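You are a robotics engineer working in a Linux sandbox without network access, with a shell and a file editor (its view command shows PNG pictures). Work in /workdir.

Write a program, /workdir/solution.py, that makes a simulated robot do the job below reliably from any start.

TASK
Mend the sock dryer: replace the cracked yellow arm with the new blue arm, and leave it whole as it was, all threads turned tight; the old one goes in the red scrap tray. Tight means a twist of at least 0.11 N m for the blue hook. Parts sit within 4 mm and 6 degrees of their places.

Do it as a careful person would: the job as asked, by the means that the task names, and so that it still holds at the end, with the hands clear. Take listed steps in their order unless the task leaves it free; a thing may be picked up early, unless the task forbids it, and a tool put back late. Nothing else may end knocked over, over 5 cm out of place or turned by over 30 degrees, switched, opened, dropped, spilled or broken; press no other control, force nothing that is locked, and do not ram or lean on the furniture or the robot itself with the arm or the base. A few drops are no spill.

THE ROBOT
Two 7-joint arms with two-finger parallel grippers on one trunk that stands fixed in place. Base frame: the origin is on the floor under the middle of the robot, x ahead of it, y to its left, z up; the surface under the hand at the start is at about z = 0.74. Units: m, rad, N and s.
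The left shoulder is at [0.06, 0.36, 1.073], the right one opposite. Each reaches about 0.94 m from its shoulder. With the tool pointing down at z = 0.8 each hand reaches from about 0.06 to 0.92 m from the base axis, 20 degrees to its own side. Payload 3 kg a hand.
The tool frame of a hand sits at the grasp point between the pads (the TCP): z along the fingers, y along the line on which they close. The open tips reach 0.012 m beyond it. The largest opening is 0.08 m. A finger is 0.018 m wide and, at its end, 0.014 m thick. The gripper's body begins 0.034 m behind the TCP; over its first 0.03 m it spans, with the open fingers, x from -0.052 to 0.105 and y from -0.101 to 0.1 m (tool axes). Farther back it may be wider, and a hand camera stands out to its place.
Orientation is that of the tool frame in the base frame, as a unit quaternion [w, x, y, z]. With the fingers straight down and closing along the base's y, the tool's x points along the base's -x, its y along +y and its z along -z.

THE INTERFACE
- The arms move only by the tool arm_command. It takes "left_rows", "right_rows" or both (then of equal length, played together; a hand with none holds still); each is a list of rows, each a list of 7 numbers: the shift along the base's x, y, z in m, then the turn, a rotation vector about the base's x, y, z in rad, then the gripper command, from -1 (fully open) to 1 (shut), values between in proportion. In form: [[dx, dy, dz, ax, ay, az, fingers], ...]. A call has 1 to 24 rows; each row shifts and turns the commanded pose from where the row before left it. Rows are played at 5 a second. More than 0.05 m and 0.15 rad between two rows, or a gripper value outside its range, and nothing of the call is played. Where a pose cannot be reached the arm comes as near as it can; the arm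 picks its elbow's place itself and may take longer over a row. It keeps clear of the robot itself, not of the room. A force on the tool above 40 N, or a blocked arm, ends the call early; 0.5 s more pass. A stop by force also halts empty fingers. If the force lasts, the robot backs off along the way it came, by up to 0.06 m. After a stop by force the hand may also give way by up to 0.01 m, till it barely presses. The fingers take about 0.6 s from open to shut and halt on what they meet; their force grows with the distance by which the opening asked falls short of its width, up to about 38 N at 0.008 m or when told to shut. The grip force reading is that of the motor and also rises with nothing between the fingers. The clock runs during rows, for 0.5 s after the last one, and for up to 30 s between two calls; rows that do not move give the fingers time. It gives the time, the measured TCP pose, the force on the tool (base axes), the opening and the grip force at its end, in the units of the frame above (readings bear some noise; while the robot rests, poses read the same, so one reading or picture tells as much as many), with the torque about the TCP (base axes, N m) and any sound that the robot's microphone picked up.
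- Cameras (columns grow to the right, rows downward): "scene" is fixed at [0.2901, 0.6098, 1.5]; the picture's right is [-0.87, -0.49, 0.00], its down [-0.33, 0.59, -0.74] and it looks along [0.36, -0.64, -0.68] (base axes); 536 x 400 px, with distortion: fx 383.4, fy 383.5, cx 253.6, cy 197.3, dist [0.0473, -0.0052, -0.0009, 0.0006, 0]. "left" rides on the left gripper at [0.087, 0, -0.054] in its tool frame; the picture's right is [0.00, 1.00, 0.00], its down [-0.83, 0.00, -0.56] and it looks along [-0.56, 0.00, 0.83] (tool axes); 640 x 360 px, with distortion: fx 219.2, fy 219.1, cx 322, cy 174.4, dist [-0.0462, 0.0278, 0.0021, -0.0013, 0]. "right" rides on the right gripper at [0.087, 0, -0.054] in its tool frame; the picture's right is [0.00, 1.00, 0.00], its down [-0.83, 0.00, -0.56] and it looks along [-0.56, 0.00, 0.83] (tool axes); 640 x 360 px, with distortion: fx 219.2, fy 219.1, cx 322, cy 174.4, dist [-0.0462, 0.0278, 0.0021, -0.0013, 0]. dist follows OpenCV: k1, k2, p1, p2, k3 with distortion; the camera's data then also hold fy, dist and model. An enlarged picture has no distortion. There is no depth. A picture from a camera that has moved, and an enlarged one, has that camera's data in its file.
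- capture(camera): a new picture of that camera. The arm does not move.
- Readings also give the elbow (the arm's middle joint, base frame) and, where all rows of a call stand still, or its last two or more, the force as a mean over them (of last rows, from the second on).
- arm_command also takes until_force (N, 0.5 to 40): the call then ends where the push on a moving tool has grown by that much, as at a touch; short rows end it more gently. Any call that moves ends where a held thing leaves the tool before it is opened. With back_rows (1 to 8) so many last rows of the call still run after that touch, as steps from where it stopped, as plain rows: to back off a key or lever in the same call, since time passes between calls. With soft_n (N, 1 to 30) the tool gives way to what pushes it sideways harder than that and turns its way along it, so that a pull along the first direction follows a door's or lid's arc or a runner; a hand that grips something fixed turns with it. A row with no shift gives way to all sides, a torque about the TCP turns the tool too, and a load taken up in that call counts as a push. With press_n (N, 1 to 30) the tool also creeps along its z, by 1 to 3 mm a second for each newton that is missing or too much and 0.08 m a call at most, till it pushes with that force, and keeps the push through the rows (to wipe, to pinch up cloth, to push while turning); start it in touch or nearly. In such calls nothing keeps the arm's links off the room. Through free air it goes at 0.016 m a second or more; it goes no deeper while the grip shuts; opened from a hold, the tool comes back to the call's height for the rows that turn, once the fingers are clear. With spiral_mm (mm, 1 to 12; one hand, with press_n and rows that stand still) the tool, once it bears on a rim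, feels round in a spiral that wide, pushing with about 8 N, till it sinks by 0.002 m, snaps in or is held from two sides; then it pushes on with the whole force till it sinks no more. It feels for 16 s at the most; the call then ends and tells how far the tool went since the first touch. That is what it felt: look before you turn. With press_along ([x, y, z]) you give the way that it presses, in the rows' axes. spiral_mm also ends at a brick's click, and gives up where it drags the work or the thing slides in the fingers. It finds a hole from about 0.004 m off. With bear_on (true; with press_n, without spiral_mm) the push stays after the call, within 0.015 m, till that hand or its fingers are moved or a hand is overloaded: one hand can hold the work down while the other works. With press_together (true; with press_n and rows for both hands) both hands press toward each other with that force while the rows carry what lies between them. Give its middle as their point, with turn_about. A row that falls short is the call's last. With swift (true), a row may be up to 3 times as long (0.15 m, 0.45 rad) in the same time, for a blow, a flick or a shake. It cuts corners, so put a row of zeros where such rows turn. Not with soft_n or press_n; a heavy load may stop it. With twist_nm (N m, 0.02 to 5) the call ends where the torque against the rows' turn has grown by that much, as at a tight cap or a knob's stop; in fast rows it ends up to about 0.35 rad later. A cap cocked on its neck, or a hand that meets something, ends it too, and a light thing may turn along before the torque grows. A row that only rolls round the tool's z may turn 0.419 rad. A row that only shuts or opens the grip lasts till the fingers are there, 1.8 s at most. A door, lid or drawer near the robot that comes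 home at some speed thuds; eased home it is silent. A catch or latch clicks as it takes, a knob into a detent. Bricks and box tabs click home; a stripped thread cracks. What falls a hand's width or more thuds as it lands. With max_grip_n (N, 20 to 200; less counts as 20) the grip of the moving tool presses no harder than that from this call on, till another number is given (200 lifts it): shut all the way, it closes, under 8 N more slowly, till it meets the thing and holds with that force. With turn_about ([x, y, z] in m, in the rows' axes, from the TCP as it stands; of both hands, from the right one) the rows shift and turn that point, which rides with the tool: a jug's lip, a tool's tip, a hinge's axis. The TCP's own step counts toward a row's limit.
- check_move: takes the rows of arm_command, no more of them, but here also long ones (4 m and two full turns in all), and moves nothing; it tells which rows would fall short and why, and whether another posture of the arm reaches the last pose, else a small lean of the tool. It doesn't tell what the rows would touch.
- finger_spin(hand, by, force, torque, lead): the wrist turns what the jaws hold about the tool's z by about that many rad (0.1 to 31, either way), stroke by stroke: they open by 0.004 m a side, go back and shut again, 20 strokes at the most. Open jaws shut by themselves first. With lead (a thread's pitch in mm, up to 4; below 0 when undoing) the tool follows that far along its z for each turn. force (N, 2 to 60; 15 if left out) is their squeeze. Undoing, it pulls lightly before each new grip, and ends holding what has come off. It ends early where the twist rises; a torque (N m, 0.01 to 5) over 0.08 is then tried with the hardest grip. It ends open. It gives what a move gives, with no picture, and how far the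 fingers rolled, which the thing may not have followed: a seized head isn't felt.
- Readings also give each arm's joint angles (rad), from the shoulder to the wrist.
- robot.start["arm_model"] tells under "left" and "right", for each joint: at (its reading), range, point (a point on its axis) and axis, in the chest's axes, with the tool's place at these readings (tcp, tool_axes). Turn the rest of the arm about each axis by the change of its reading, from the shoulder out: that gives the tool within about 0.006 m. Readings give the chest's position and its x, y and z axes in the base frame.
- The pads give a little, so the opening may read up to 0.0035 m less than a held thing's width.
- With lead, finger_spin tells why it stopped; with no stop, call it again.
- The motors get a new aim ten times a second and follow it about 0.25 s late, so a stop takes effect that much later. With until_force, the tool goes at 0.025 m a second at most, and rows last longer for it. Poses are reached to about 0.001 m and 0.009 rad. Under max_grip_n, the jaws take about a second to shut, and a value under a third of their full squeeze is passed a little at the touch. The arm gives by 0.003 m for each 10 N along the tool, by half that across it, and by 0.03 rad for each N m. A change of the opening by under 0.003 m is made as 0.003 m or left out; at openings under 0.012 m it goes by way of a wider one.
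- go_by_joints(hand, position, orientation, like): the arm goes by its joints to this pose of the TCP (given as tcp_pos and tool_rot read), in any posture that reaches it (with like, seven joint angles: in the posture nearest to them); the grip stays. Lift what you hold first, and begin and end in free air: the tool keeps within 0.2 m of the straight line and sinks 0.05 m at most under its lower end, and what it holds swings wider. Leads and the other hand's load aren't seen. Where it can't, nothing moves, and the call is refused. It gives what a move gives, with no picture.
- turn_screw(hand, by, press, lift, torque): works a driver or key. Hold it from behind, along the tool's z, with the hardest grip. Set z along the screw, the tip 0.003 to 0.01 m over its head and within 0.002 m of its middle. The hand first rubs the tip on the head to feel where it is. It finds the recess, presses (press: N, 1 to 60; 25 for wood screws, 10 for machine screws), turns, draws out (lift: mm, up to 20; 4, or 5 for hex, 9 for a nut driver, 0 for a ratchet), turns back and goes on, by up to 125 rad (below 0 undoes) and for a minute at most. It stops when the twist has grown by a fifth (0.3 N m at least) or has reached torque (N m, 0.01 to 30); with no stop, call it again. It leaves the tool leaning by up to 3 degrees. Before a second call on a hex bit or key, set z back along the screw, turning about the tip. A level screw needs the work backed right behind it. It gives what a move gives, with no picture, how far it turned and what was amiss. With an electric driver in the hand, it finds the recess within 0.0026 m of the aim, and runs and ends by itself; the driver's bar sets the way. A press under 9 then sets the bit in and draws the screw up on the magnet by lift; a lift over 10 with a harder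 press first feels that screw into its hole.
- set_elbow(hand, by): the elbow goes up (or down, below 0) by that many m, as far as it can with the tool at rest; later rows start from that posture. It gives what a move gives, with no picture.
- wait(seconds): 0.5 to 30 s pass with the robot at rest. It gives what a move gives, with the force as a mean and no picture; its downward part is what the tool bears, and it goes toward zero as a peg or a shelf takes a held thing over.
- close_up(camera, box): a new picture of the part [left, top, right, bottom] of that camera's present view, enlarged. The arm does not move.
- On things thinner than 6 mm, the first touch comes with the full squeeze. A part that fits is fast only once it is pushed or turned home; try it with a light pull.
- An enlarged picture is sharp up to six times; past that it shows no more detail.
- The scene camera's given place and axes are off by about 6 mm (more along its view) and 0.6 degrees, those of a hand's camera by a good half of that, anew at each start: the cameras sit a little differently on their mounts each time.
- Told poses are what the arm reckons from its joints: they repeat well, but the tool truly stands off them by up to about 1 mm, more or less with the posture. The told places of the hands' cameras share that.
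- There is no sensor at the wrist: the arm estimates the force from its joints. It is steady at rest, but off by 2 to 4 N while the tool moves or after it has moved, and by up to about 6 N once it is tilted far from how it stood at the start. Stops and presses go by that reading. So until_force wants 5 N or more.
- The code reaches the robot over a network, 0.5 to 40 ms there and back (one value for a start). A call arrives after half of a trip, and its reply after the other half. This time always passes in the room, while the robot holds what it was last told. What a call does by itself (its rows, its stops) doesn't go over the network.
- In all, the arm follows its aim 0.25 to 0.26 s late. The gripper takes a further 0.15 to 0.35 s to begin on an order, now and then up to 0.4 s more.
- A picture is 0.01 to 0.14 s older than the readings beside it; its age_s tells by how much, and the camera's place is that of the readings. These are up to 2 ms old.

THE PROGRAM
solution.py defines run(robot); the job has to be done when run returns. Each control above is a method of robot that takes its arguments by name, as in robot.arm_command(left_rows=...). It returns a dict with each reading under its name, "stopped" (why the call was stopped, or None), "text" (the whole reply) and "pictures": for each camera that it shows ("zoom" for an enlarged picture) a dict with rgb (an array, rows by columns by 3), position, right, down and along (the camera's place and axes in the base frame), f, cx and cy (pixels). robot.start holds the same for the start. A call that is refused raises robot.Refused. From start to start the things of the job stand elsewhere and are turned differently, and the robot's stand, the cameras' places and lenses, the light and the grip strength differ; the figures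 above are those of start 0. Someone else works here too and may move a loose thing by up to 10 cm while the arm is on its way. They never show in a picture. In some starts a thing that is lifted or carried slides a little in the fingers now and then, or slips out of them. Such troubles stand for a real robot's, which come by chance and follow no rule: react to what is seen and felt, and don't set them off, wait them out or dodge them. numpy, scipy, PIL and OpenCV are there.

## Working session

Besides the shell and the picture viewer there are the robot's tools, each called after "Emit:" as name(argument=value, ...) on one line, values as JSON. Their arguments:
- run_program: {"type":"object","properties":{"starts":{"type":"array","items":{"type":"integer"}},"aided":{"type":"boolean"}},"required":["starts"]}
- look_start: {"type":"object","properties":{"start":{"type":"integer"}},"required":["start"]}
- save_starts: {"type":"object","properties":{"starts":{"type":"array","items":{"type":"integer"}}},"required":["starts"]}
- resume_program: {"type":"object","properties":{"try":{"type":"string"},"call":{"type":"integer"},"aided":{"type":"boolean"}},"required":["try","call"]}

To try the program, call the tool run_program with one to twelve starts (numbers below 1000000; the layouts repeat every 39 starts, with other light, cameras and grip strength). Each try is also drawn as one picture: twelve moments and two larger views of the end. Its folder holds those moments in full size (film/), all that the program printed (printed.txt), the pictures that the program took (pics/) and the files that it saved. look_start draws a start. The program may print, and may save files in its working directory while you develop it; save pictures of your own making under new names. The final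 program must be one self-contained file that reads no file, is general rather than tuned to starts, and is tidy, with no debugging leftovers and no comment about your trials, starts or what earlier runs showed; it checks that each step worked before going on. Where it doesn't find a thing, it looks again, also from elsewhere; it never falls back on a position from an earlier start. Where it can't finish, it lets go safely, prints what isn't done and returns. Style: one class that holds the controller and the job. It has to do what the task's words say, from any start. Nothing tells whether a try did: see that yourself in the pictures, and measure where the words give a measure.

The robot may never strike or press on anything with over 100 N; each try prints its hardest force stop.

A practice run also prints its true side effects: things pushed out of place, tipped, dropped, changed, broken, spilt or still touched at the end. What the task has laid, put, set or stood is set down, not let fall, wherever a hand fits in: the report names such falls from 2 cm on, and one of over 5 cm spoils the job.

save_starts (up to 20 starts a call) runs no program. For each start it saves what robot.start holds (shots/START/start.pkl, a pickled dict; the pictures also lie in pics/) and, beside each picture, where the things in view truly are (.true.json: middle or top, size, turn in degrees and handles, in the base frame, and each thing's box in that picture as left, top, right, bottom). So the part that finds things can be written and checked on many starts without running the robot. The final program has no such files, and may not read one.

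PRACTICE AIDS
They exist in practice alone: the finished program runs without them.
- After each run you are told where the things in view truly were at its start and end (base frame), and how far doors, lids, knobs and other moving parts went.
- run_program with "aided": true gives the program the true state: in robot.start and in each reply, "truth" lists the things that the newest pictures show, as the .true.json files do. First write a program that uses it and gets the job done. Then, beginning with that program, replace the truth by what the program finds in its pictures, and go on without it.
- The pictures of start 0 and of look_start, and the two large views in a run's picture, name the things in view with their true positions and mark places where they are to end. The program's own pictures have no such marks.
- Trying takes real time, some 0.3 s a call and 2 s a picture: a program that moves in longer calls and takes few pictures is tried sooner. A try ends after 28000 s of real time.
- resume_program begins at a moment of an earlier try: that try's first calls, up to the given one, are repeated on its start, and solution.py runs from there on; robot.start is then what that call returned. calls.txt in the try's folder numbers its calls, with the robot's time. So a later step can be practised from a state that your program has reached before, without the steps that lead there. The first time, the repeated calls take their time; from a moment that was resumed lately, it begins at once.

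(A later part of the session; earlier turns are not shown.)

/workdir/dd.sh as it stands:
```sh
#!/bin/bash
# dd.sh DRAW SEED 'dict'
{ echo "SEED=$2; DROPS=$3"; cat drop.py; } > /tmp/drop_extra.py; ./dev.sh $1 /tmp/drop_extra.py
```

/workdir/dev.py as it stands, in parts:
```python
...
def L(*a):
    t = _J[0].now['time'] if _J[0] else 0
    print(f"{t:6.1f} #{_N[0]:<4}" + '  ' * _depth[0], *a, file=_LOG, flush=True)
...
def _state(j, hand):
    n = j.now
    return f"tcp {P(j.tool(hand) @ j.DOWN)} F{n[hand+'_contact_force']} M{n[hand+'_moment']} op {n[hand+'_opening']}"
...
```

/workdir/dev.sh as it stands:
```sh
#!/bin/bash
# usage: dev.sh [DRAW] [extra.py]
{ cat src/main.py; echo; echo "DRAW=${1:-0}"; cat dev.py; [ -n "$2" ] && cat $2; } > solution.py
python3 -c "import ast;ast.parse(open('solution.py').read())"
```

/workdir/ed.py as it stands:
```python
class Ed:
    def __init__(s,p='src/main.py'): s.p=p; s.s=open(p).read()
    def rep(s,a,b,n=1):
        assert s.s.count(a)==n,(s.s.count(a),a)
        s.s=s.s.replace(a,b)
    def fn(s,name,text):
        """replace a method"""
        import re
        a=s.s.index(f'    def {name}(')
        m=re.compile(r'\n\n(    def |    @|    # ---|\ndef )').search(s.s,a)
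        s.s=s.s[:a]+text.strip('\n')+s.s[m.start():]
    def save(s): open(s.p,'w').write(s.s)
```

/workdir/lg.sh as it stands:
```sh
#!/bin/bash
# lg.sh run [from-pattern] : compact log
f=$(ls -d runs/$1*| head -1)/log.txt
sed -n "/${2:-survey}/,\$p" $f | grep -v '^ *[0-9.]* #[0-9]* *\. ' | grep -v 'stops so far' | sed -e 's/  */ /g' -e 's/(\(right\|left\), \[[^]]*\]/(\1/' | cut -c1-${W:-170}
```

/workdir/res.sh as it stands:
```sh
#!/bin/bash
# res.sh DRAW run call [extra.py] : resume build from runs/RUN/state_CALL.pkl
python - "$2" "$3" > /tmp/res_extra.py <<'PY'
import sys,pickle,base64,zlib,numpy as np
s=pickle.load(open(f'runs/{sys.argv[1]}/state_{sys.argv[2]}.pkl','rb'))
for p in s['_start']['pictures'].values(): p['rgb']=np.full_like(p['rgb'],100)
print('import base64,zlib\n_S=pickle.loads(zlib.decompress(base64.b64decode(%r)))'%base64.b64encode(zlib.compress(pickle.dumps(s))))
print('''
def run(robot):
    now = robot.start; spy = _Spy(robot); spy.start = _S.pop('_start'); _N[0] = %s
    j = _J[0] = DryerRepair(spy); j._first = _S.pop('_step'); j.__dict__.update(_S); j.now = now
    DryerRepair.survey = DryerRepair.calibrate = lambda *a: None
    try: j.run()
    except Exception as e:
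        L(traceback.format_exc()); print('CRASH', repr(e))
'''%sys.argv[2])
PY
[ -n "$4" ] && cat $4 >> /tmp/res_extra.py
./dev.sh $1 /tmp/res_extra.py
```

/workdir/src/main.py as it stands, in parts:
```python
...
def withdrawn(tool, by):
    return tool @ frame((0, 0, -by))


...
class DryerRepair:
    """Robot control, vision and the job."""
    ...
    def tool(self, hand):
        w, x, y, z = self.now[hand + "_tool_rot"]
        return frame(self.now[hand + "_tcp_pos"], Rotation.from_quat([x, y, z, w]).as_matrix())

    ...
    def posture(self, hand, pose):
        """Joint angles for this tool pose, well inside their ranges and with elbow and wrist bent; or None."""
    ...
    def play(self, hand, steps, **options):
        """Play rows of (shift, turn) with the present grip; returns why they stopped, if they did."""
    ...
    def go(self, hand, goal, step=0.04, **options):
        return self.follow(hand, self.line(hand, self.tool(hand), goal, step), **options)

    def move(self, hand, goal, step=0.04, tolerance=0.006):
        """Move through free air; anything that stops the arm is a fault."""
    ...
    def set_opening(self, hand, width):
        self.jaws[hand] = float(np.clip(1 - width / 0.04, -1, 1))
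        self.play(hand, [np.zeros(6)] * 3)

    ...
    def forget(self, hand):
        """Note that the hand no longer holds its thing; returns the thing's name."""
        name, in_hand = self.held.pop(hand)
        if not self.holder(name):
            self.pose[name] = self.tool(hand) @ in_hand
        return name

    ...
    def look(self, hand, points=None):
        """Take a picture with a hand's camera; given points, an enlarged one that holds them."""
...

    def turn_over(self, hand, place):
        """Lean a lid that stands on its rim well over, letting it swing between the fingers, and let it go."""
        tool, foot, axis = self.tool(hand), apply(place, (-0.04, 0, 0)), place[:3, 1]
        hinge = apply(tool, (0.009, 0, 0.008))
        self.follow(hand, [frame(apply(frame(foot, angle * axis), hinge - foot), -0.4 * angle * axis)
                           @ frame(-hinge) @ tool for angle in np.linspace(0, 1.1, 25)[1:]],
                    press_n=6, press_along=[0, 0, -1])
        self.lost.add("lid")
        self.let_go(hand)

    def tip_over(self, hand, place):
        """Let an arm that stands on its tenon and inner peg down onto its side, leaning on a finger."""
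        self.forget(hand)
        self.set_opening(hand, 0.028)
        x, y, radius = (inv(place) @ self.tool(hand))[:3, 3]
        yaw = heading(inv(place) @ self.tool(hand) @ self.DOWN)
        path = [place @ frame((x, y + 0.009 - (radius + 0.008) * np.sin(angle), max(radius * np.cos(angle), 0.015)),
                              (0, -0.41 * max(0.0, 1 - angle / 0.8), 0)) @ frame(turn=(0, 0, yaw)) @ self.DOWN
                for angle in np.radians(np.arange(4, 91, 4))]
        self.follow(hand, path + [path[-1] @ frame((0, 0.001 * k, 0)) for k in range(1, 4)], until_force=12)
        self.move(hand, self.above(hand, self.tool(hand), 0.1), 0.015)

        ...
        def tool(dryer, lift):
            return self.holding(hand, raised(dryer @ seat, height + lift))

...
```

```bash
cd /workdir && python - <<'E'
from ed import Ed
import re
s=open('src/main.py').read()
a=s.index("    def turn_over(self"); b=s.index("    def tip_over(self")
s=s[:a]+'''    def turn_over(self, hand, place):
        """Drag a lid that stands on its rim until it has swung past upright in the fingers, and let it sink over."""
        drag = np.r_[0.0015 * place[:3, 0], 0, 0, 0]
        self.lost.add(self.forget(hand))
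        self.play(hand, [np.zeros(6)] * 3 + [drag] * 11, press_n=14, press_along=[0, 0, -1])
        self.play(hand, [drag - (0, 0, 0.0006, 0, 0, 0)] * 7)
        self.set_opening(hand, 0.08)
        self.move(hand, withdrawn(self.tool(hand), 0.07), 0.006)

'''+s[b:]
open('src/main.py','w').write(s)
E
cat > /tmp/x.py <<'E'
DryerRepair.fit_hook = lambda self, name: (_ for _ in ()).throw(LookupError('stop'))
_n = [0]
_t = DryerRepair.turn_over
def _turn(self, hand, place):
    _n[0] += 1
    if _n[0] > 2: raise LookupError('stop')
    so = self.set_opening
    def s2(h, w): L('pre-open', _state(self, hand)); self.look(h); so(h, w); self.look(h)
    self.set_opening = s2
    _t(self, hand, place); del self.set_opening
DryerRepair.turn_over = _turn
DryerRepair.withdraw = lambda self: None
E
./res.sh 0 035_start15 214 /tmp/x.py
```

```text
(no output)
```

Emit:
resume_program(try="035_start15", call=214, aided=true)

```text
start 15: the program ran to its end; ended at 463 s after 76 calls; force stops 0; side effects: none; picture: runs/044_start15/film.png
truly, at the start (base frame, m): blue arm middle [0.68, -0.245, 0.785], turned -90.0 degrees; blue arm middle [0.762, -0.197, 0.785], turned -30.0 degrees; blue arm middle [0.762, -0.103, 0.785], turned 30.0 degrees; blue arm middle [0.68, -0.056, 0.785], turned 90.0 degrees; blue arm middle [0.673, -0.48, 0.797], turned 0.0 degrees; blue arm middle [0.598, -0.197, 0.785], turned -150.0 degrees; hub lid middle [0.68, -0.15, 0.83], turned -90.0 degrees; blue hook middle [0.68, -0.15, 0.882], turned -90.0 degrees; cracked yellow arm middle [0.598, -0.103, 0.785], turned 150.0 degrees; scrap tray top [0.68, 0.19, 0.744], turned -90.0 degrees
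truly, at the end (base frame, m): blue arm middle [0.68, -0.245, 0.784], turned -90.0 degrees; blue arm middle [0.762, -0.197, 0.784], turned -30.0 degrees; blue arm middle [0.762, -0.103, 0.784], turned 30.0 degrees; blue arm middle [0.68, -0.056, 0.784], turned 90.0 degrees; blue arm middle [0.598, -0.103, 0.785], turned 150.0 degrees; blue arm middle [0.598, -0.197, 0.784], turned -150.0 degrees; hub lid middle [0.68, -0.15, 0.83], turned -161.0 degrees; blue hook middle [0.621, -0.226, 0.783], turned -72.0 degrees; cracked yellow arm middle [0.677, 0.165, 0.749], turned 173.0 degrees; scrap tray top [0.68, 0.19, 0.744], turned -90.0 degrees; leaflet middle [0.979, -0.229, 0.873], turned -90.0 degrees
Giving up: stop. Not done: screw the hook tight.
```

```bash
cd /workdir && cut -c1-200 runs/044_start15/log.txt | sed -n '30,62p'
```

```text
 368.8 #228      > put_aside(right, right)
 368.8 #228        < free_place() = [553.1 -381.8 739.7 | -30.0 0.0 0.0] 
 382.3 #233           TRUTH hub lid [0.511, -0.357, 0.838] 84.0 98
 382.3 #233        < examine() = ([518.9 -361.6 839.4 | 60.2 -1.4 -97.0], 0.3129) 
 382.3 #235        < examine() = ([519.3 -361.8 839.4 | 60.6 -1.2 -95.7], 0.3129) 
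 382.3 #235        grip change(tool frame) [-0.0 0.0 -0.0 | 0.0 0.0 0.0] now [518.1 -361.1 839.4 | 60.2 -1.4 -98.1]
 382.3 #236        > put_down(right, [553.1 -381.8 739.7 | -30.0 0.0 0.0])
 385.7 #239          STOP stopped in row 12 (right hand): the force on the tool changed by as much as was asked; the
 388.7 #240          STOP stopped in row 2 (right hand): the force on the tool changed by as much as was asked; the 
 389.6 #240          < feel(right, [514.1 -359.3 792.5 | -28.4 47.6 -177.7], 5) = 0.0069 tcp [514.0 -359.2 799.4 | 151.6 -47.9 -1.7] F[-1.0, 0.3, -1.9] M[-0.07, 0.21, 0.08] op 0.0731
 392.9 #242          STOP stopped in row 6 (right hand): the held thing left the tool; the commanded pose is now the
 394.4 #242          pre-open tcp [535.0 -371.6 791.5 | 151.2 -48.0 -1.4] F[-0.3, 0.0, -1.0] M[-0.02, 0.17, 0.0] op 0.0683
 394.4 #243             TRUTH hub lid [0.552, -0.38, 0.749] 19.0 0
 398.9 #246          < turn_over(right, [553.1 -381.8 739.7 | -30.0 0.0 0.0]) = None tcp [578.9 -397.3 837.5 | 151.2 -48.0 -1.4] F[-0.4, -1.1, -1.6] M[0.0, 0.32, -0.11] op 0.0799
 398.9 #246      > locate(right, lid)
 398.9 #246        > hunt(right, lid, [ 0.5531 -0.3818  0.7487])
 412.3 #254          < recognise() = ([551.3 -378.7 740.7 | 2.2 0.7 -0.2], 0.9136) 
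 412.3 #254        < hunt = ([551.3 -378.7 740.7 | 2.2 0.7 -0.2], 0.9136) 
 412.3 #254      < choose_grip() = (right, ([0.0 0.0 19.5 | -157.5 0.0 180.0], 0.0320)) 
 412.3 #254      > pick_up(right, lid, ([0.0 0.0 19.5 | -157.5 0.0 180.0], 0.0320))
 422.9 #258        < examine() = ([551.6 -379.7 740.3 | -30.0 0.4 -0.2], 0.8656) 
 427.3 #264        < settle(right, [552.0 -379.7 789.7 | 172.5 -0.4 -179.9]) = None tcp [552.4 -379.2 790.1 | -7.8 0.6 -0.0] F[-0.6, 0.7, -1.1] M[-0.06, -0.12, 0.07] op 0.0541
 429.8 #265        < feel(right, [551.8 -379.7 759.8 | 172.5 -0.4 -179.9]) = 0.0009 tcp [551.3 -380.3 759.3 | -7.5 0.4 -0.4] F[0.7, 0.2, -1.3] M[-0.06, -0.03, 0.03] op 0.0541
 432.9 #267        closed 0.0309
 434.6 #268      < feel(right, [551.3 -380.3 774.2 | 172.5 -0.4 -179.6], 15) = 0.0004 tcp [551.6 -380.5 774.1 | -7.3 0.4 -0.4] F[-0.6, -0.3, -2.0] M[0.0, -0.05, -0.01] op 0.0309
 434.6 #268    < fetch = right 
 434.6 #268    > line_up(right, [0.0 0.0 0.0 | 0.0 0.0 0.0], 0.0430)
 443.5 #272         TRUTH hub lid [0.681, -0.151, 0.89] -161.0 0
 443.5 #272         TRUTH red scrap tray [0.68, 0.19, 0.755] -90.0 0
 443.5 #272      < examine() = ([680.3 -151.0 880.5 | 150.4 -0.0 0.2], 0.7209) 
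 443.5 #272      grip change(tool frame) [0.2 0.3 1.0 | -0.0 -0.2 -0.3] now [680.3 -151.0 880.5 | 150.4 -0.0 0.2]
 444.2 #274         TRUTH hub lid [0.68, -0.15, 0.886] -161.0 0
 444.2 #274      < measure_dryer() = [679.9 -150.1 820.7 | 149.9 0.0 -0.0] 
```

```bash
cd /workdir && python - <<'E'
from ed import Ed
e=Ed()
e.rep("""        self.play(hand, [np.zeros(6)] * 3 + [drag] * 11, press_n=14, press_along=[0, 0, -1])
        self.play(hand, [drag - (0, 0, 0.0006, 0, 0, 0)] * 7)
""","""        self.play(hand, [np.zeros(6)] * 3 + [drag] * 13, press_n=14, press_along=[0, 0, -1])
""")
e.rep("has swung past upright in the fingers, and let it sink over.","has swung past upright in the fingers, and let it go.")
e.save()
E
./dd.sh 0 1 '{0:.5,1:.5,2:.5,3:.5,4:.5,5:.5}'
```

```text
(no output)
```

Emit:
run_program(starts=[13,6,12,2,7,20], aided=true)

```text
start 13: the program ran to its end; ended at 520 s after 331 calls; force stops 0; side effects: none; picture: runs/045_start13/film.png
truly, at the start (base frame, m): blue arm middle [0.78, -0.045, 0.785], turned -90.0 degrees; blue arm middle [0.862, 0.003, 0.785], turned -30.0 degrees; blue arm middle [0.862, 0.097, 0.785], turned 30.0 degrees; blue arm middle [0.78, 0.144, 0.785], turned 90.0 degrees; blue arm middle [0.773, -0.28, 0.797], turned 0.0 degrees; blue arm middle [0.698, 0.003, 0.785], turned -150.0 degrees; hub lid middle [0.78, 0.05, 0.83], turned -90.0 degrees; blue hook middle [0.78, 0.05, 0.882], turned -90.0 degrees; cracked yellow arm middle [0.698, 0.097, 0.785], turned 150.0 degrees; scrap tray top [0.78, 0.39, 0.744], turned -90.0 degrees; red scrap tray middle [0.78, 0.39, 0.755], turned -90.0 degrees
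truly, at the end (base frame, m): blue arm middle [0.78, -0.045, 0.784], turned -90.0 degrees; blue arm middle [0.862, 0.003, 0.784], turned -30.0 degrees; blue arm middle [0.862, 0.097, 0.784], turned 30.0 degrees; blue arm middle [0.78, 0.144, 0.784], turned 90.0 degrees; blue arm middle [0.814, -0.457, 0.772], turned -90.0 degrees; blue arm middle [0.698, 0.003, 0.784], turned -150.0 degrees; hub lid middle [0.594, -0.108, 0.749], turned -87.0 degrees; blue hook middle [0.613, 0.247, 0.783], turned -59.0 degrees; cracked yellow arm middle [0.771, 0.355, 0.749], turned 177.0 degrees; scrap tray top [0.78, 0.39, 0.744], turned -90.0 degrees
Trouble: the lid slipped out of the left hand.
Trouble: the new arm did not go into its seat.
Trouble: the right hand cannot reach [0.699 0.098 0.873].
Trouble: there is no free place on the table.
Trouble: there is no free place on the table.
Trouble: there is no free place on the table.
Trouble: there is no free place on the table.
Trouble: there is no free place on the table.
Giving up: too much went wrong with the new arm. Not done: fit the new arm, put the lid back, screw the hook tight.
Trouble in taking the right hand clear: row 1 steps farther than a row can; nothing moved.

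start 6: the program ran to its end; ended at 984 s after 642 calls; force stops 0; side effects: none; picture: runs/045_start6/film.png
truly, at the start (base frame, m): blue arm middle [0.78, -0.195, 0.785], turned -90.0 degrees; blue arm middle [0.862, -0.147, 0.785], turned -30.0 degrees; blue arm middle [0.862, -0.053, 0.785], turned 30.0 degrees; blue arm middle [0.78, -0.005, 0.785], turned 90.0 degrees; blue arm middle [0.773, -0.43, 0.797], turned 0.0 degrees; blue arm middle [0.698, -0.147, 0.785], turned -150.0 degrees; hub lid middle [0.78, -0.1, 0.83], turned -90.0 degrees; blue hook middle [0.78, -0.1, 0.882], turned -90.0 degrees; cracked yellow arm middle [0.698, -0.053, 0.785], turned 150.0 degrees; scrap tray top [0.78, 0.24, 0.744], turned -90.0 degrees; red scrap tray middle [0.78, 0.24, 0.755], turned -90.0 degrees
truly, at the end (base frame, m): blue arm middle [0.78, -0.195, 0.785], turned -90.0 degrees; blue arm middle [0.862, -0.147, 0.785], turned -30.0 degrees; blue arm middle [0.862, -0.053, 0.785], turned 30.0 degrees; blue arm middle [0.78, -0.005, 0.785], turned 90.0 degrees; blue arm middle [0.698, -0.052, 0.785], turned 150.0 degrees; blue arm middle [0.698, -0.147, 0.785], turned -150.0 degrees; hub lid middle [0.781, -0.1, 0.83], turned -82.0 degrees; blue hook middle [0.78, -0.1, 0.882], turned -91.0 degrees; cracked yellow arm middle [0.772, 0.215, 0.749], turned 180.0 degrees; scrap tray top [0.78, 0.24, 0.744], turned -90.0 degrees
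Trouble: the new arm slipped out of the right hand.
Trouble: the new arm did not go into its seat.
Trouble: the new arm did not go into its seat.
Trouble: the new arm did not go into its seat.
Trouble: row 1 steps farther than a row can; nothing moved.
Trouble: the lid slipped out of the right hand.
The dryer is mended and the old arm is in the tray.

start 12: the program ran to its end; ended at 718 s after 450 calls; force stops 1, the hardest at 40 N; side effects: none; picture: runs/045_start12/film.png
truly, at the start (base frame, m): blue arm middle [0.73, -0.245, 0.785], turned -90.0 degrees; blue arm middle [0.812, -0.197, 0.785], turned -30.0 degrees; blue arm middle [0.812, -0.103, 0.785], turned 30.0 degrees; blue arm middle [0.73, -0.056, 0.785], turned 90.0 degrees; blue arm middle [0.723, -0.48, 0.797], turned 0.0 degrees; blue arm middle [0.648, -0.197, 0.785], turned -150.0 degrees; hub lid middle [0.73, -0.15, 0.83], turned -90.0 degrees; blue hook middle [0.73, -0.15, 0.882], turned -90.0 degrees; cracked yellow arm middle [0.648, -0.103, 0.785], turned 150.0 degrees; scrap tray top [0.73, 0.19, 0.744], turned -90.0 degrees; red scrap tray middle [0.73, 0.19, 0.755], turned -90.0 degrees
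truly, at the end (base frame, m): blue arm middle [0.73, -0.245, 0.785], turned -90.0 degrees; blue arm middle [0.812, -0.197, 0.785], turned -30.0 degrees; blue arm middle [0.812, -0.103, 0.785], turned 30.0 degrees; blue arm middle [0.73, -0.056, 0.785], turned 90.0 degrees; blue arm middle [0.648, -0.103, 0.785], turned 150.0 degrees; blue arm middle [0.648, -0.197, 0.785], turned -150.0 degrees; hub lid middle [0.73, -0.151, 0.83], turned -88.0 degrees; blue hook middle [0.73, -0.15, 0.882], turned 87.0 degrees; cracked yellow arm middle [0.723, 0.154, 0.749], turned 177.0 degrees; scrap tray top [0.73, 0.19, 0.744], turned -90.0 degrees
Trouble: the old arm slipped out of the left hand.
Trouble: the lid slipped out of the right hand.
Trouble: the hook slipped out of the right hand.
The dryer is mended and the old arm is in the tray.

start 2: the program ran to its end; ended at 687 s after 416 calls; force stops 0; side effects: none; picture: runs/045_start2/film.png
truly, at the start (base frame, m): blue arm middle [0.73, -0.195, 0.785], turned -90.0 degrees; blue arm middle [0.812, -0.147, 0.785], turned -30.0 degrees; blue arm middle [0.812, -0.053, 0.785], turned 30.0 degrees; blue arm middle [0.73, -0.005, 0.785], turned 90.0 degrees; blue arm middle [0.723, -0.43, 0.797], turned 0.0 degrees; blue arm middle [0.648, -0.147, 0.785], turned -150.0 degrees; hub lid middle [0.73, -0.1, 0.83], turned -90.0 degrees; blue hook middle [0.73, -0.1, 0.882], turned -90.0 degrees; cracked yellow arm middle [0.648, -0.053, 0.785], turned 150.0 degrees; scrap tray top [0.73, 0.24, 0.744], turned -90.0 degrees
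truly, at the end (base frame, m): blue arm middle [0.73, -0.195, 0.785], turned -90.0 degrees; blue arm middle [0.812, -0.147, 0.785], turned -30.0 degrees; blue arm middle [0.812, -0.053, 0.785], turned 30.0 degrees; blue arm middle [0.73, -0.005, 0.785], turned 90.0 degrees; blue arm middle [0.648, -0.053, 0.785], turned 150.0 degrees; blue arm middle [0.648, -0.147, 0.785], turned -150.0 degrees; hub lid middle [0.73, -0.099, 0.83], turned -87.0 degrees; blue hook middle [0.73, -0.1, 0.882], turned -86.0 degrees; cracked yellow arm middle [0.725, 0.205, 0.749], turned 178.0 degrees; scrap tray top [0.73, 0.24, 0.744], turned -90.0 degrees
Trouble: the hook slipped out of the right hand.
Trouble: the lid slipped out of the right hand.
Trouble: the lid slipped out of the left hand.
The dryer is mended and the old arm is in the tray.

start 7: the program ran to its end; ended at 825 s after 515 calls; force stops 1, the hardest at 40 N; side effects: none; picture: runs/045_start7/film.png
truly, at the start (base frame, m): blue arm middle [0.68, -0.045, 0.785], turned -90.0 degrees; blue arm middle [0.762, 0.003, 0.785], turned -30.0 degrees; blue arm middle [0.762, 0.097, 0.785], turned 30.0 degrees; blue arm middle [0.68, 0.144, 0.785], turned 90.0 degrees; blue arm middle [0.673, -0.28, 0.797], turned 0.0 degrees; blue arm middle [0.598, 0.003, 0.785], turned -150.0 degrees; hub lid middle [0.68, 0.05, 0.83], turned -90.0 degrees; blue hook middle [0.68, 0.05, 0.882], turned -90.0 degrees; cracked yellow arm middle [0.598, 0.097, 0.785], turned 150.0 degrees; scrap tray top [0.68, 0.39, 0.744], turned -90.0 degrees
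truly, at the end (base frame, m): blue arm middle [0.68, -0.045, 0.785], turned -90.0 degrees; blue arm middle [0.762, 0.003, 0.785], turned -30.0 degrees; blue arm middle [0.762, 0.097, 0.785], turned 30.0 degrees; blue arm middle [0.68, 0.144, 0.785], turned 90.0 degrees; blue arm middle [0.598, 0.097, 0.785], turned 150.0 degrees; blue arm middle [0.598, 0.003, 0.785], turned -150.0 degrees; hub lid middle [0.681, 0.049, 0.83], turned -30.0 degrees; blue hook middle [0.68, 0.05, 0.882], turned -90.0 degrees; cracked yellow arm middle [0.672, 0.361, 0.749], turned 177.0 degrees; scrap tray top [0.68, 0.39, 0.744], turned -90.0 degrees
Trouble: the hook slipped out of the left hand.
Trouble: the lid slipped out of the left hand.
Trouble: the new arm did not go into its seat.
Trouble: the lid slipped out of the left hand.
The dryer is mended and the old arm is in the tray.

start 20: the program ran to its end; ended at 1134 s after 757 calls; force stops 3, the hardest at 40 N; side effects: none; picture: runs/045_start20/film.png
truly, at the start (base frame, m): blue arm middle [0.68, -0.145, 0.785], turned -90.0 degrees; blue arm middle [0.762, -0.097, 0.785], turned -30.0 degrees; blue arm middle [0.762, -0.003, 0.785], turned 30.0 degrees; blue arm middle [0.68, 0.045, 0.785], turned 90.0 degrees; blue arm middle [0.673, -0.38, 0.797], turned 0.0 degrees; blue arm middle [0.598, -0.097, 0.785], turned -150.0 degrees; hub lid middle [0.68, -0.05, 0.83], turned -90.0 degrees; blue hook middle [0.68, -0.05, 0.882], turned -90.0 degrees; cracked yellow arm middle [0.598, -0.003, 0.785], turned 150.0 degrees; scrap tray top [0.68, 0.29, 0.744], turned -90.0 degrees; red scrap tray middle [0.68, 0.29, 0.755], turned -90.0 degrees
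truly, at the end (base frame, m): blue arm middle [0.68, -0.144, 0.784], turned -90.0 degrees; blue arm middle [0.762, -0.097, 0.784], turned -30.0 degrees; blue arm middle [0.762, -0.003, 0.784], turned 30.0 degrees; blue arm middle [0.68, 0.044, 0.784], turned 90.0 degrees; blue arm middle [0.598, -0.002, 0.785], turned 150.0 degrees; blue arm middle [0.598, -0.097, 0.784], turned -150.0 degrees; hub lid middle [0.68, -0.051, 0.83], turned -101.0 degrees; blue hook middle [0.617, -0.092, 0.75], turned 30.0 degrees; cracked yellow arm middle [0.568, 0.057, 0.745], turned -152.0 degrees; scrap tray top [0.68, 0.29, 0.744], turned -90.0 degrees
Trouble: the hook slipped out of the right hand.
Trouble: the old arm slipped out of the left hand.
Trouble: the new arm slipped out of the right hand.
Trouble: the lid slipped out of the right hand.
Trouble: the old arm could not be taken the right way.
Trouble: the fingers missed the old arm.
Giving up: neither hand can get at the old arm. Not done: screw the hook tight.
```

```bash
cd /workdir; W=190 ./lg.sh 045_start13 "fit_arm" | head -90
```

```text
 325.6 #201 > fit_arm(new arm)
 325.6 #201 > fetch(new arm, f, left)
 325.6 #201 < choose_grip() = (right, ([77.0 0.0 -7.0 | -0.0 0.0 180.0], 0.0100)) 
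 325.6 #201 > pick_up(right, new arm, ([77.0 0.0 -7.0 | -0.0 0.0 180.0], 0.0100))
 333.2 #205 < examine() = ([693.6 -280.7 831.8 | 0.1 0.0 0.1], 0.9379) 
 337.7 #211 < settle(right) = None tcp [770.5 -279.8 854.8 | -179.5 -0.1 -0.1] F[0.7, 0.6, -0.3] M[-0.12, 0.05, 0.05] op 0.0319
 340.2 #212 < feel(right) = 0.0007 tcp [770.4 -281.2 824.6 | -180.0 -0.1 -0.1] F[0.7, -0.3, 1.5] M[-0.01, 0.15, 0.04] op 0.0319
 343.3 #214 closed 0.0099
 346.6 #215 < feel(right, 15) = 0.0008 tcp [770.2 -281.0 870.3 | -180.0 -0.1 -0.1] F[-0.2, -0.3, -1.3] M[-0.06, 0.09, 0.02] op 0.0099
 346.6 #215 < fetch = right 
 346.6 #215 > find_socket(right)
 346.6 #215 > line_up(right, 0.0440)
 355.7 #219 TRUTH blue arm [0.696, 0.099, 0.846] 150.0 0
 355.7 #219 < examine() = ([765.5 58.1 878.2 | 149.9 -0.4 0.0], 0.9135) 
 355.7 #219 grip change(tool frame) [-0.9 -0.1 3.0 | -0.1 0.4 -0.0] now [765.5 58.1 878.2 | 149.9 -0.4 0.0]
 356.5 #221 TRUTH blue arm [0.695, 0.101, 0.845] 150.0 0
 356.5 #221 < measure_dryer() = [780.9 49.8 820.3 | 150.0 -0.0 0.0] 
 360.9 #227 < settle(right, [-0.0778 0.0001 -0.0035]) = None tcp [697.6 98.5 858.7 | -30.2 -0.9 0.3] F[1.0, -0.2, 0.2] M[-0.09, 0.24, 0.04] op 0.0099
 363.4 #228 < feel(right, 5, 0.0015) = 0.0012 tcp [697.1 98.0 848.7 | -30.3 -0.7 0.3] F[1.1, 0.7, -0.3] M[-0.13, 0.22, 0.05] op 0.0099
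 363.4 #229 TRUTH blue arm [0.695, 0.1, 0.821] 150.0 1
 363.4 #229 < examine() = ([764.0 58.7 853.4 | 149.9 0.1 -0.3], 0.9223) 
 363.4 #229 grip change(tool frame) [0.2 -0.3 -0.1 | -0.0 -0.0 -0.0] now [764.0 58.7 853.4 | 149.9 0.1 -0.3]
 366.6 #230 < feel(right, 5, 0.0005) = 0.0009 tcp [701.4 96.3 848.4 | -30.1 -0.7 0.3] F[-1.3, 1.1, -0.1] M[-0.1, 0.22, 0.08] op 0.0099
 366.6 #230 > let_down(right)
 366.6 #231 STOP stopped in row 4 (right hand): the force on the tool changed by as much as was asked; the 
 367.9 #232 STOP stopped in row 3 (right hand): the force on the tool changed by as much as was asked; the 
 368.9 #232 < feel(right, 6) = 0.0355 tcp [702.1 96.0 848.1 | -30.3 -1.0 0.2] F[-0.2, -0.3, 0.8] M[-0.06, 0.06, 0.03] op 0.0099
 368.9 #233 STOP stopped in row 5 (right hand): the force on the tool changed by as much as was asked; the 
 370.6 #234 STOP stopped in row 9 (right hand): the force on the tool changed by as much as was asked; the 
 372.8 #235 STOP stopped in row 5 (right hand): the force on the tool changed by as much as was asked; the 
 374.3 #235 < feel(right, 12) = 0.0103 tcp [702.1 97.1 822.9 | -30.0 -0.9 0.2] F[-0.6, -0.8, 0.6] M[0.0, 0.04, 0.05] op 0.0099
 377.6 #236 < feel(right, 15) = 0.0010 tcp [701.5 97.1 867.6 | -30.0 -0.2 0.4] F[0.1, -0.5, -1.4] M[0.1, 0.13, -0.03] op 0.0099
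 377.6 #236 ! let_down RuntimeError('the new arm did not go into its seat')
 377.6 #236 ! fit_arm RuntimeError('the new arm did not go into its seat')
 377.6 #236 > fit_arm(new arm)
 377.6 #236 > fetch(new arm, f, left)
 377.6 #236 < fetch = right 
 377.6 #236 > find_socket(right)
 377.6 #236 > line_up(right, 0.0440)
 378.4 #238 TRUTH blue arm [0.704, 0.094, 0.852] 150.0 21
 378.4 #238 < examine() = ([764.1 60.4 886.1 | 150.7 8.8 0.3], 0.7182) 
 378.4 #238 grip change(tool frame) [-0.3 0.5 8.4 | -0.5 -8.9 0.1] now [764.1 60.4 886.1 | 150.7 8.8 0.3]
 379.4 #240 TRUTH blue arm [0.7, 0.096, 0.854] 150.0 13
 379.4 #240 < measure_dryer() = [781.0 48.7 820.3 | 150.0 -0.0 0.0] 
 380.2 #241 < settle(right, [-0.0764 0.0009 -0.0073]) = None tcp [698.3 97.1 868.0 | -31.0 8.2 0.1] F[0.0, 0.1, -0.7] M[-0.08, 0.0, -0.03] op 0.0099
 382.7 #242 < feel(right, 5, 0.0015) = 0.0007 tcp [698.6 96.5 856.1 | -30.9 8.2 0.1] F[0.4, -0.1, 0.5] M[-0.1, 0.09, 0.05] op 0.0099
 382.7 #243 TRUTH blue arm [0.701, 0.095, 0.829] 149.0 13
 382.7 #243 < examine() = ([765.0 58.0 855.8 | 149.6 2.6 -0.1], 0.8163) 
 382.7 #243 grip change(tool frame) [-0.0 0.2 -0.0 | 0.1 -2.6 -0.0] now [765.0 58.0 855.8 | 149.6 2.6 -0.1]
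 384.9 #244 < feel(right, 15) = 0.0010 tcp [698.7 96.9 877.0 | -30.9 8.2 0.1] F[0.7, -0.4, -1.4] M[0.13, 0.17, 0.06] op 0.0099
 384.9 #244 > line_up(right, 0.0440)
 385.6 #246 TRUTH blue arm [0.698, 0.096, 0.858] 150.0 10
 385.6 #246 < examine() = ([762.7 59.2 885.6 | 149.9 1.9 0.2], 0.8438) 
 385.6 #246 grip change(tool frame) [0.9 0.2 -1.4 | 0.1 -1.9 -0.0] now [762.7 59.2 885.6 | 149.9 1.9 0.2]
 386.5 #248 TRUTH blue arm [0.699, 0.096, 0.852] 150.0 8
 386.5 #248 < measure_dryer() = [780.2 49.4 820.3 | 149.9 -0.0 0.0] 
 388.1 #250 < settle(right, [-0.0746 0.0011 -0.0147]) = None tcp [697.3 96.0 866.4 | -30.4 12.8 0.1] F[0.6, -0.5, -0.2] M[-0.05, 0.08, 0.01] op 0.0099
 390.7 #251 < feel(right, 5, 0.0015) = 0.0004 tcp [697.0 96.0 854.2 | -30.4 12.8 0.1] F[0.0, 0.3, 0.5] M[-0.23, 0.1, 0.11] op 0.0099
 390.7 #252 TRUTH blue arm [0.698, 0.096, 0.827] 150.0 8
 390.7 #252 < examine() = ([762.7 57.7 855.4 | 149.8 1.6 -0.1], 0.9222) 
 390.7 #252 grip change(tool frame) [0.3 -0.6 -1.3 | 0.1 -1.5 -0.0] now [762.7 57.7 855.4 | 149.8 1.6 -0.1]
 392.8 #253 < feel(right, 15) = 0.0007 tcp [697.2 96.1 874.9 | -30.4 12.6 0.1] F[-0.1, 0.6, -2.1] M[-0.17, 0.11, -0.09] op 0.0099
 392.8 #253 > line_up(right, 0.0440)
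 394.6 #255 TRUTH blue arm [0.698, 0.096, 0.855] 149.0 6
 394.6 #255 < examine() = ([762.9 56.8 890.0 | 149.5 3.2 0.1], 1.0000) 
 394.6 #255 grip change(tool frame) [1.2 -0.3 -4.1 | 0.2 -3.4 -0.1] now [762.9 56.8 890.0 | 149.5 3.2 0.1]
 394.6 #256 TEXT ['right hand out of reach, approached as far as the arm can: row 1 (row 1: the arm is stretched; short by 0.011 m and 0.052 rad)']
 395.3 #257 TEXT ['right hand out of reach, approached as far as the arm can: row 1 (row 1: the arm is stretched; short by 0.009 m and 0.052 rad)']
 396.0 #258 TEXT ['right hand out of reach, approached as far as the arm can: row 1 (row 1: the arm is stretched; short by 0.008 m and 0.052 rad)']
 396.8 #258 ! line_up RuntimeError('the right hand cannot reach [0.699 0.098 0.873]')
 396.8 #258 ! find_socket RuntimeError('the right hand cannot reach [0.699 0.098 0.873]')
 396.8 #258 ! fit_arm RuntimeError('the right hand cannot reach [0.699 0.098 0.873]')
 396.8 #258 > fit_arm(new arm)
 396.8 #258 > fetch(new arm, f, left)
 396.8 #258 > hand_over(right, f)
 396.8 #259 TRUTH blue arm [0.695, 0.096, 0.853] 149.0 6
 396.8 #259 < examine() = ([760.8 56.7 890.9 | 149.4 4.3 0.4], 0.9881) 
 396.8 #259 grip change(tool frame) [0.4 0.4 -1.2 | 0.0 -1.5 0.0] now [760.8 56.7 890.9 | 149.4 4.3 0.4]
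 396.8 #259 < hand_over = False 
 396.8 #259 > put_aside(right, left)
 404.2 #263 TRUTH blue arm [0.575, -0.181, 1.042] -150.0 20
 409.1 #266 TRUTH blue arm [0.786, -0.167, 1.042] -116.0 21
 416.7 #270 TRUTH blue arm [0.597, 0.166, 1.043] 175.0 21
 416.7 #270 ! free_place RuntimeError('there is no free place on the table')
 416.7 #270 ! put_aside RuntimeError('there is no free place on the table')
 416.7 #270 ! fetch RuntimeError('there is no free place on the table')
 416.7 #270 ! fit_arm RuntimeError('there is no free place on the table')
 416.7 #270 > fit_arm(new arm)
 416.7 #270 > fetch(new arm, f, left)
 416.7 #270 > hand_over(right, f)
```

```bash
cd /workdir && W=170 ./lg.sh 045_start7 "> find_socket" | head -44; echo; W=170 ./lg.sh 045_start6 "> find_socket" | head -75; ls runs/045_start13/pics | sed -n '1,200p' | tr '\n' ' '
```

```text
 311.8 #190 > find_socket(right)
 311.8 #190 > line_up(right, 0.0440)
 320.4 #194 TRUTH blue arm [0.596, 0.099, 0.848] 150.0 0
 320.4 #194 < examine() = ([665.6 58.0 879.1 | 149.9 -1.0 0.2], 0.9670) 
 320.4 #194 grip change(tool frame) [-1.1 -0.1 2.3 | -0.0 0.8 -0.0] now [665.6 58.0 879.1 | 149.9 -1.0 0.2]
 321.1 #196 TRUTH blue arm [0.595, 0.099, 0.842] 150.0 1
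 321.1 #196 < measure_dryer() = [681.4 48.6 820.0 | 149.9 -0.0 -0.0] 
 323.9 #200 < settle(right, [-0.0783 -0. -0.0031]) = None tcp [597.6 98.1 859.8 | -30.4 -0.8 -0.2] F[-1.5, -0.4, -2.4] M[-0.08, -0.18, 0.14] op 0.01
 326.4 #201 < feel(right, 5, 0.0015) = 0.0002 tcp [597.6 98.0 847.7 | -30.4 -0.8 -0.2] F[0.5, -0.1, 0.5] M[-0.05, 0.1, 0.27] op 0.01
 326.4 #202 TRUTH blue arm [0.596, 0.099, 0.819] 150.0 1
 326.4 #202 < examine() = ([664.7 58.4 853.0 | 149.6 0.4 0.1], 0.9659) 
 326.4 #202 grip change(tool frame) [0.2 -0.1 -0.7 | 0.1 -0.3 -0.0] now [664.7 58.4 853.0 | 149.6 0.4 0.1]
 329.6 #203 < feel(right, 5, 0.0005) = 0.0019 tcp [600.4 96.6 847.7 | -30.4 -0.6 -0.3] F[-3.5, 0.9, -1.3] M[-0.06, 0.08, 0.15] op 0.01
 329.6 #203 > let_down(right)
 329.6 #204 STOP stopped in row 3 (right hand): the force on the tool changed by as much as was asked; the 
 330.7 #205 STOP stopped in row 3 (right hand): the force on the tool changed by as much as was asked; the 
 331.8 #205 < feel(right, 6) = 0.0359 tcp [600.4 96.7 847.8 | -30.4 -0.6 -0.2] F[-4.0, 0.0, -3.2] M[-0.05, -0.15, -0.02] op 0.01
 331.8 #206 STOP stopped in row 4 (right hand): the force on the tool changed by as much as was asked; the 
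 333.1 #207 STOP stopped in row 4 (right hand): the force on the tool changed by as much as was asked; the 
 334.4 #207 < feel(right, 12) = 0.0360 tcp [600.6 97.7 847.9 | -30.6 -0.9 -0.3] F[-6.2, 0.0, 0.2] M[-0.18, -0.21, -0.06] op 0.01
 336.3 #208 < feel(right, 15) = 0.0030 tcp [602.3 95.8 866.2 | -30.3 -0.6 -0.3] F[-0.4, -1.7, -2.3] M[0.05, -0.03, 0.01] op 0.01
 336.3 #208 ! let_down RuntimeError('the new arm did not go into its seat')
 336.3 #208 ! fit_arm RuntimeError('the new arm did not go into its seat')
 336.3 #208 > fit_arm(new arm)
 336.3 #208 > fetch(new arm, f, left)
 336.3 #208 < fetch = right 
 336.3 #208 > find_socket(right)
 336.3 #208 > line_up(right, 0.0440)
 337.0 #210 TRUTH blue arm [0.596, 0.098, 0.848] 150.0 1
 337.0 #210 < examine() = ([664.8 57.3 880.7 | 149.7 -0.1 0.2], 0.9565) 
 337.0 #210 grip change(tool frame) [0.1 -0.2 0.6 | -0.0 0.4 -0.0] now [664.8 57.3 880.7 | 149.7 -0.1 0.2]
 337.7 #212 TRUTH blue arm [0.594, 0.1, 0.844] 150.0 1
 337.7 #212 < measure_dryer() = [681.3 48.7 820.0 | 149.9 -0.0 -0.0] 
 341.2 #217 < settle(right, [-0.0779 -0.0004 -0.0031]) = None tcp [597.7 97.7 859.8 | -30.3 -0.7 0.2] F[-0.2, 0.1, -2.4] M[-0.11, -0.02, 0.1] op 0.01
 343.8 #218 < feel(right, 5, 0.0015) = 0.0005 tcp [598.1 97.9 848.2 | -30.3 -0.7 0.2] F[-0.5, -0.9, -1.3] M[0.04, -0.06, 0.27] op 0.01
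 343.8 #219 TRUTH blue arm [0.597, 0.099, 0.82] 150.0 1
 343.8 #219 < examine() = ([665.6 58.3 851.6 | 149.7 -0.2 -0.2], 0.9556) 
 343.8 #219 grip change(tool frame) [-0.4 0.2 0.5 | 0.0 0.1 -0.0] now [665.6 58.3 851.6 | 149.7 -0.2 -0.2]
 343.8 #220 STOP stopped in row 11 (right hand): the force on the tool changed by as much as was asked; the
 346.6 #221 STOP stopped in row 7 (right hand): the force on the tool changed by as much as was asked; the 
 348.6 #221 < feel(right, 5, 0.0005) = 0.0024 tcp [600.4 96.7 848.4 | -30.3 -0.7 0.2] F[-1.7, 0.2, -1.4] M[-0.08, -0.01, 0.24] op 0.01
 348.6 #221 > let_down(right)
 351.3 #222 < feel(right, 6) = 0.0004 tcp [600.1 96.5 813.6 | -30.4 -0.7 0.1] F[-0.9, -1.2, -0.1] M[-0.21, 0.05, 0.13] op 0.01
 354.3 #224 < let_go(right) = None tcp [599.5 97.2 862.8 | -30.4 -0.8 0.1] F[-0.9, 0.6, -2.8] M[-0.28, -0.27, 0.02] op 0.026

 318.2 #202 > find_socket(right)
 318.2 #202 > line_up(right, 0.0440)
 327.4 #204 DROP new arm row 31/33 at [-18.2 9.1 176.6 | 149.9 -0.1 -0.1] hub [ 0.781 -0.101]
 327.4 #204 ! line_up RuntimeError('the new arm slipped out of the right hand')
 327.4 #204 ! find_socket RuntimeError('the new arm slipped out of the right hand')
 327.4 #204 ! fit_arm RuntimeError('the new arm slipped out of the right hand')
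 327.4 #204 > locate(right, new arm)
 327.4 #204 > hunt(right, new arm, [ 0.695 -0.0523 0.8979])
 331.9 #208 TRUTH blue arm [0.716, -0.066, 0.797] 145.0 22
 336.6 #212 < recognise() = ([779.7 -108.0 825.3 | 150.8 0.1 -90.2], 0.4270) 
 336.6 #212 < hunt = ([779.7 -108.0 825.3 | 150.8 0.1 -90.2], 0.4270) 
 336.6 #212 > hunt(right, new arm, [ 0.6811 -0.1008 0.8212])
 350.1 #219 < recognise() = ([776.3 -106.9 841.5 | 147.7 10.1 -26.8], 0.5830) 
 350.1 #219 < hunt = ([776.3 -106.9 841.5 | 147.7 10.1 -26.8], 0.5830) 
 350.1 #219 < is_fitted() = False 
 350.1 #219 > fit_arm(new arm)
 350.1 #219 > fetch(new arm, f, right)
 350.1 #219 < choose_grip() = (left, ([114.0 0.0 -7.0 | -0.0 0.0 180.0], 0.0100)) 
 356.7 #220 > pick_up(left, new arm, ([114.0 0.0 -7.0 | -0.0 0.0 180.0], 0.0100))
 363.1 #224 < examine() = ([771.0 -100.4 841.4 | 150.1 10.1 -26.8], 0.4545) 
 365.5 #227 < settle(left) = None tcp [673.0 -53.8 841.6 | -32.1 -10.2 26.9] F[0.1, 1.7, 0.2] M[-0.09, 0.17, -0.17] op 0.032
 368.0 #228 < feel(left) = 0.0006 tcp [683.8 -45.0 816.0 | -32.1 -10.2 26.9] F[-2.5, 0.3, 1.8] M[-0.07, -0.02, -0.24] op 0.032
 371.0 #230 closed 0.0099
 374.3 #231 < feel(left, 15) = 0.0010 tcp [683.8 -44.7 860.7 | -32.1 -9.9 26.7] F[1.5, -0.6, -0.5] M[0.06, 0.26, -0.17] op 0.0099
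 374.3 #231 < fetch = left 
 374.3 #231 > find_socket(left)
 374.3 #231 > line_up(left, 0.0440)
 377.5 #234 TRUTH blue arm [0.698, -0.052, 0.857] 150.0 17
 377.5 #234 < examine() = ([758.9 -87.8 902.2 | 149.8 11.0 -0.2], 0.9750) 
 377.5 #234 grip change(tool frame) [3.0 -0.0 3.8 | -0.1 -11.0 0.0] now [758.9 -87.8 902.2 | 149.8 11.0 -0.2]
 378.4 #236 TRUTH blue arm [0.696, -0.053, 0.847] 150.0 6
 378.4 #236 < measure_dryer() = [780.4 -100.4 822.3 | 150.1 0.0 -0.0] 
 379.9 #238 < settle(left, [-0.1073 0.0002 -0.0247]) = None tcp [668.2 -36.6 863.4 | -29.7 11.6 -0.1] F[-0.5, -1.5, 0.3] M[0.03, -0.05, -0.11] op 0.0099
 382.4 #239 < feel(left, 5, 0.0015) = 0.0007 tcp [668.1 -36.5 851.0 | -29.7 11.6 -0.1] F[-2.1, -1.9, -1.4] M[0.11, -0.19, -0.04] op 0.0099
 382.4 #240 TRUTH blue arm [0.696, -0.052, 0.823] 150.0 5
 382.4 #240 < examine() = ([764.0 -91.0 858.9 | 150.4 2.8 0.1], 0.9737) 
 382.4 #240 grip change(tool frame) [-0.7 -0.1 0.6 | 0.0 -3.1 0.0] now [764.0 -91.0 858.9 | 150.4 2.8 0.1]
 384.5 #241 < feel(left, 15) = 0.0011 tcp [669.1 -36.4 871.5 | -29.7 11.6 -0.1] F[0.3, -1.3, 0.7] M[0.06, -0.04, -0.15] op 0.0099
 384.5 #241 > line_up(left, 0.0440)
 385.2 #243 TRUTH blue arm [0.693, -0.052, 0.852] 150.0 3
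 385.2 #243 < examine() = ([762.2 -91.8 887.6 | 150.0 1.7 0.1], 0.9710) 
 385.2 #243 grip change(tool frame) [0.3 0.2 -0.4 | -0.0 -1.4 0.0] now [762.2 -91.8 887.6 | 150.0 1.7 0.1]
 385.9 #245 TRUTH blue arm [0.694, -0.052, 0.846] 150.0 1
 385.9 #245 < measure_dryer() = [780.4 -100.4 822.3 | 150.1 0.0 -0.0] 
 390.4 #251 < settle(left, [-0.1054 0.0003 -0.033 ]) = None tcp [668.2 -36.6 864.0 | -29.6 15.7 0.0] F[-2.5, -0.2, -0.4] M[-0.07, -0.11, -0.03] op 0.0099
 393.1 #252 < feel(left, 5, 0.0015) = 0.0005 tcp [667.8 -36.9 851.1 | -29.6 15.7 0.1] F[-1.2, -0.6, 0.2] M[0.0, -0.08, -0.02] op 0.0099
 393.1 #253 TRUTH blue arm [0.694, -0.052, 0.821] 150.0 1
 393.1 #253 < examine() = ([764.1 -91.2 852.2 | 150.5 -0.7 -0.1], 0.9730) 
 393.1 #253 grip change(tool frame) [-0.3 0.1 0.5 | 0.0 0.8 0.0] now [764.1 -91.2 852.2 | 150.5 -0.7 -0.1]
 393.1 #254 STOP stopped in row 13 (left hand): the force on the tool changed by as much as was asked; the 
 397.3 #255 < feel(left, 5, 0.0005) = 0.0002 tcp [672.0 -39.5 851.0 | -29.6 15.4 -0.0] F[-2.1, 1.6, 1.1] M[-0.2, -0.04, -0.05] op 0.0099
 397.3 #255 > let_down(left)
 397.3 #256 STOP stopped in row 2 (left hand): the force on the tool changed by as much as was asked; the c
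 398.3 #257 STOP stopped in row 2 (left hand): the force on the tool changed by as much as was asked; the c
 399.3 #257 < feel(left, 6) = 0.0329 tcp [672.2 -39.4 850.6 | -29.6 15.6 0.0] F[-0.1, 0.2, -1.4] M[-0.06, 0.04, -0.1] op 0.0099
 399.3 #258 STOP stopped in row 4 (left hand): the force on the tool changed by as much as was asked; the c
 403.0 #259 < feel(left, 12) = 0.0019 tcp [672.9 -39.8 819.3 | -29.7 15.2 0.3] F[-1.1, -0.4, 5.0] M[-0.28, -0.34, -0.16] op 0.0099
 406.0 #261 < let_go(left) = None tcp [683.6 -45.9 865.6 | -29.6 15.7 0.1] F[-0.3, -0.3, -0.3] M[-0.03, 0.04, -0.15] op 0.026
 406.0 #261 > locate(right, new arm)
 414.9 #265 TRUTH blue arm [0.706, -0.059, 0.797] 151.0 22
 414.9 #265 < glance() = ([776.9 -78.1 821.2 | 161.0 -0.3 -0.2], 0.9000) 
 414.9 #265 < is_fitted() = False 
 414.9 #265 > fit_arm(new arm)
 414.9 #265 > fetch(new arm, f, right)
 414.9 #265 < choose_grip() = (right, ([77.0 0.0 -7.0 | -0.0 0.0 180.0], 0.0100)) 
 414.9 #265 > pick_up(right, new arm, ([77.0 0.0 -7.0 | -0.0 0.0 180.0], 0.0100))
 420.4 #269 < examine() = ([772.5 -90.8 821.1 | 153.6 -0.2 -0.2], 0.5714) 
 424.9 #275 < settle(right) = None tcp [703.0 -55.9 844.2 | -26.3 0.1 0.2] F[-0.5, 1.1, -2.8] M[-0.22, 0.08, -0.18] op 0.0317
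 427.4 #276 < feel(right) = 0.0008 tcp [704.1 -57.0 814.5 | -26.3 0.1 0.2] F[-0.6, 0.8, -0.3] M[-0.17, 0.07, -0.05] op 0.0317
 430.2 #278 closed 0.0099
 433.5 #279 < feel(right, 15) = 0.0012 tcp [703.6 -56.8 860.7 | -26.3 0.1 0.2] F[-1.2, 1.2, -2.0] M[-0.3, -0.18, -0.04] op 0.0099
 433.5 #279 < fetch = right 
 433.5 #279 > find_socket(right)
 433.5 #279 > line_up(right, 0.0440)
 436.5 #282 TRUTH blue arm [0.702, -0.055, 0.859] 150.0 22
000_left.json 000_left.png 000_right.json 000_right.png 000_scene.json 000_scene.png 005_right.json 005_right.png 006_zoom.json 006_zoom.png 009_right.json 009_right.png 011_zoom.json 011_zoom.png 014_right.json 014_right.png 015_zoom.json 015_zoom.png 020_left.json 020_left.png 021_zoom.json 021_zoom.png 025_left.json 025_left.png 026_zoom.json 026_zoom.png 030_left.json 030_left.png 031_zoom.json 031_zoom.png 033_left.json 033_left.png 037_zoom.json 037_zoom.png 131_zoom.json 131_zoom.png 132_left.json 132_left.png 133_zoom.json 133_zoom.png 134_left.json 134_left.png 144_left.json 144_left.png 146_left.json 146_left.png 161_left.json 161_left.png 163_left.json 163_left.png 166_left.json 166_left.png 170_zoom.json 170_zoom.png 185_zoom.json 185_zoom.png 186_left.json 186_left.png 195_left.json 195_left.png 198_left.json 198_left.png 200_left.json 200_left.png 204_zoom.json 204_zoom.png 217_zoom.json 217_zoom.png 218_left.json 218_left.png 229_left.json 229_left.png 231_left.json 231_left.png 235_right.json 235_right.png 239_zoom.json 239_zoom.png 254_zoom.json 254_zoom.png 256_zoom.json 256_zoom.png 265_zoom.json 265_zoom.png 275_zoom.json 275_zoom.png 277_zoom.json 277_zoom.png 280_zoom.json 280_zoom.png 283_zoom.json 283_zoom.png 285_zoom.json 285_zoom.png 289_zoom.json 289_zoom.png 292_zoom.json 292_zoom.png 296_zoom.json 296_zoom.png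 301_right.json 301_right.png 304_right.json 304_right.png 308_right.json 308_right.png 309_zoom.json 309_zoom.png 314_right.json 314_right.png 317_right.json 317_right.png 321_right.json 321_right.png 322_zoom.json 322_zoom.png 326_right.json 326_right.png 330_right.json 330_right.png 334_right.json 334_right.png 335_zoom.json 335_zoom.png 339_right.json 339_right.png 342_right.json 342_right.png 347_right.json 347_right.png 348_zoom.json 348_zoom.png 352_right.json 352_right.png 355_right.json 355_right.png 359_right.json 359_right.png 364_zoom.json 364_zoom.png 365_right.json 365_right.png 
```

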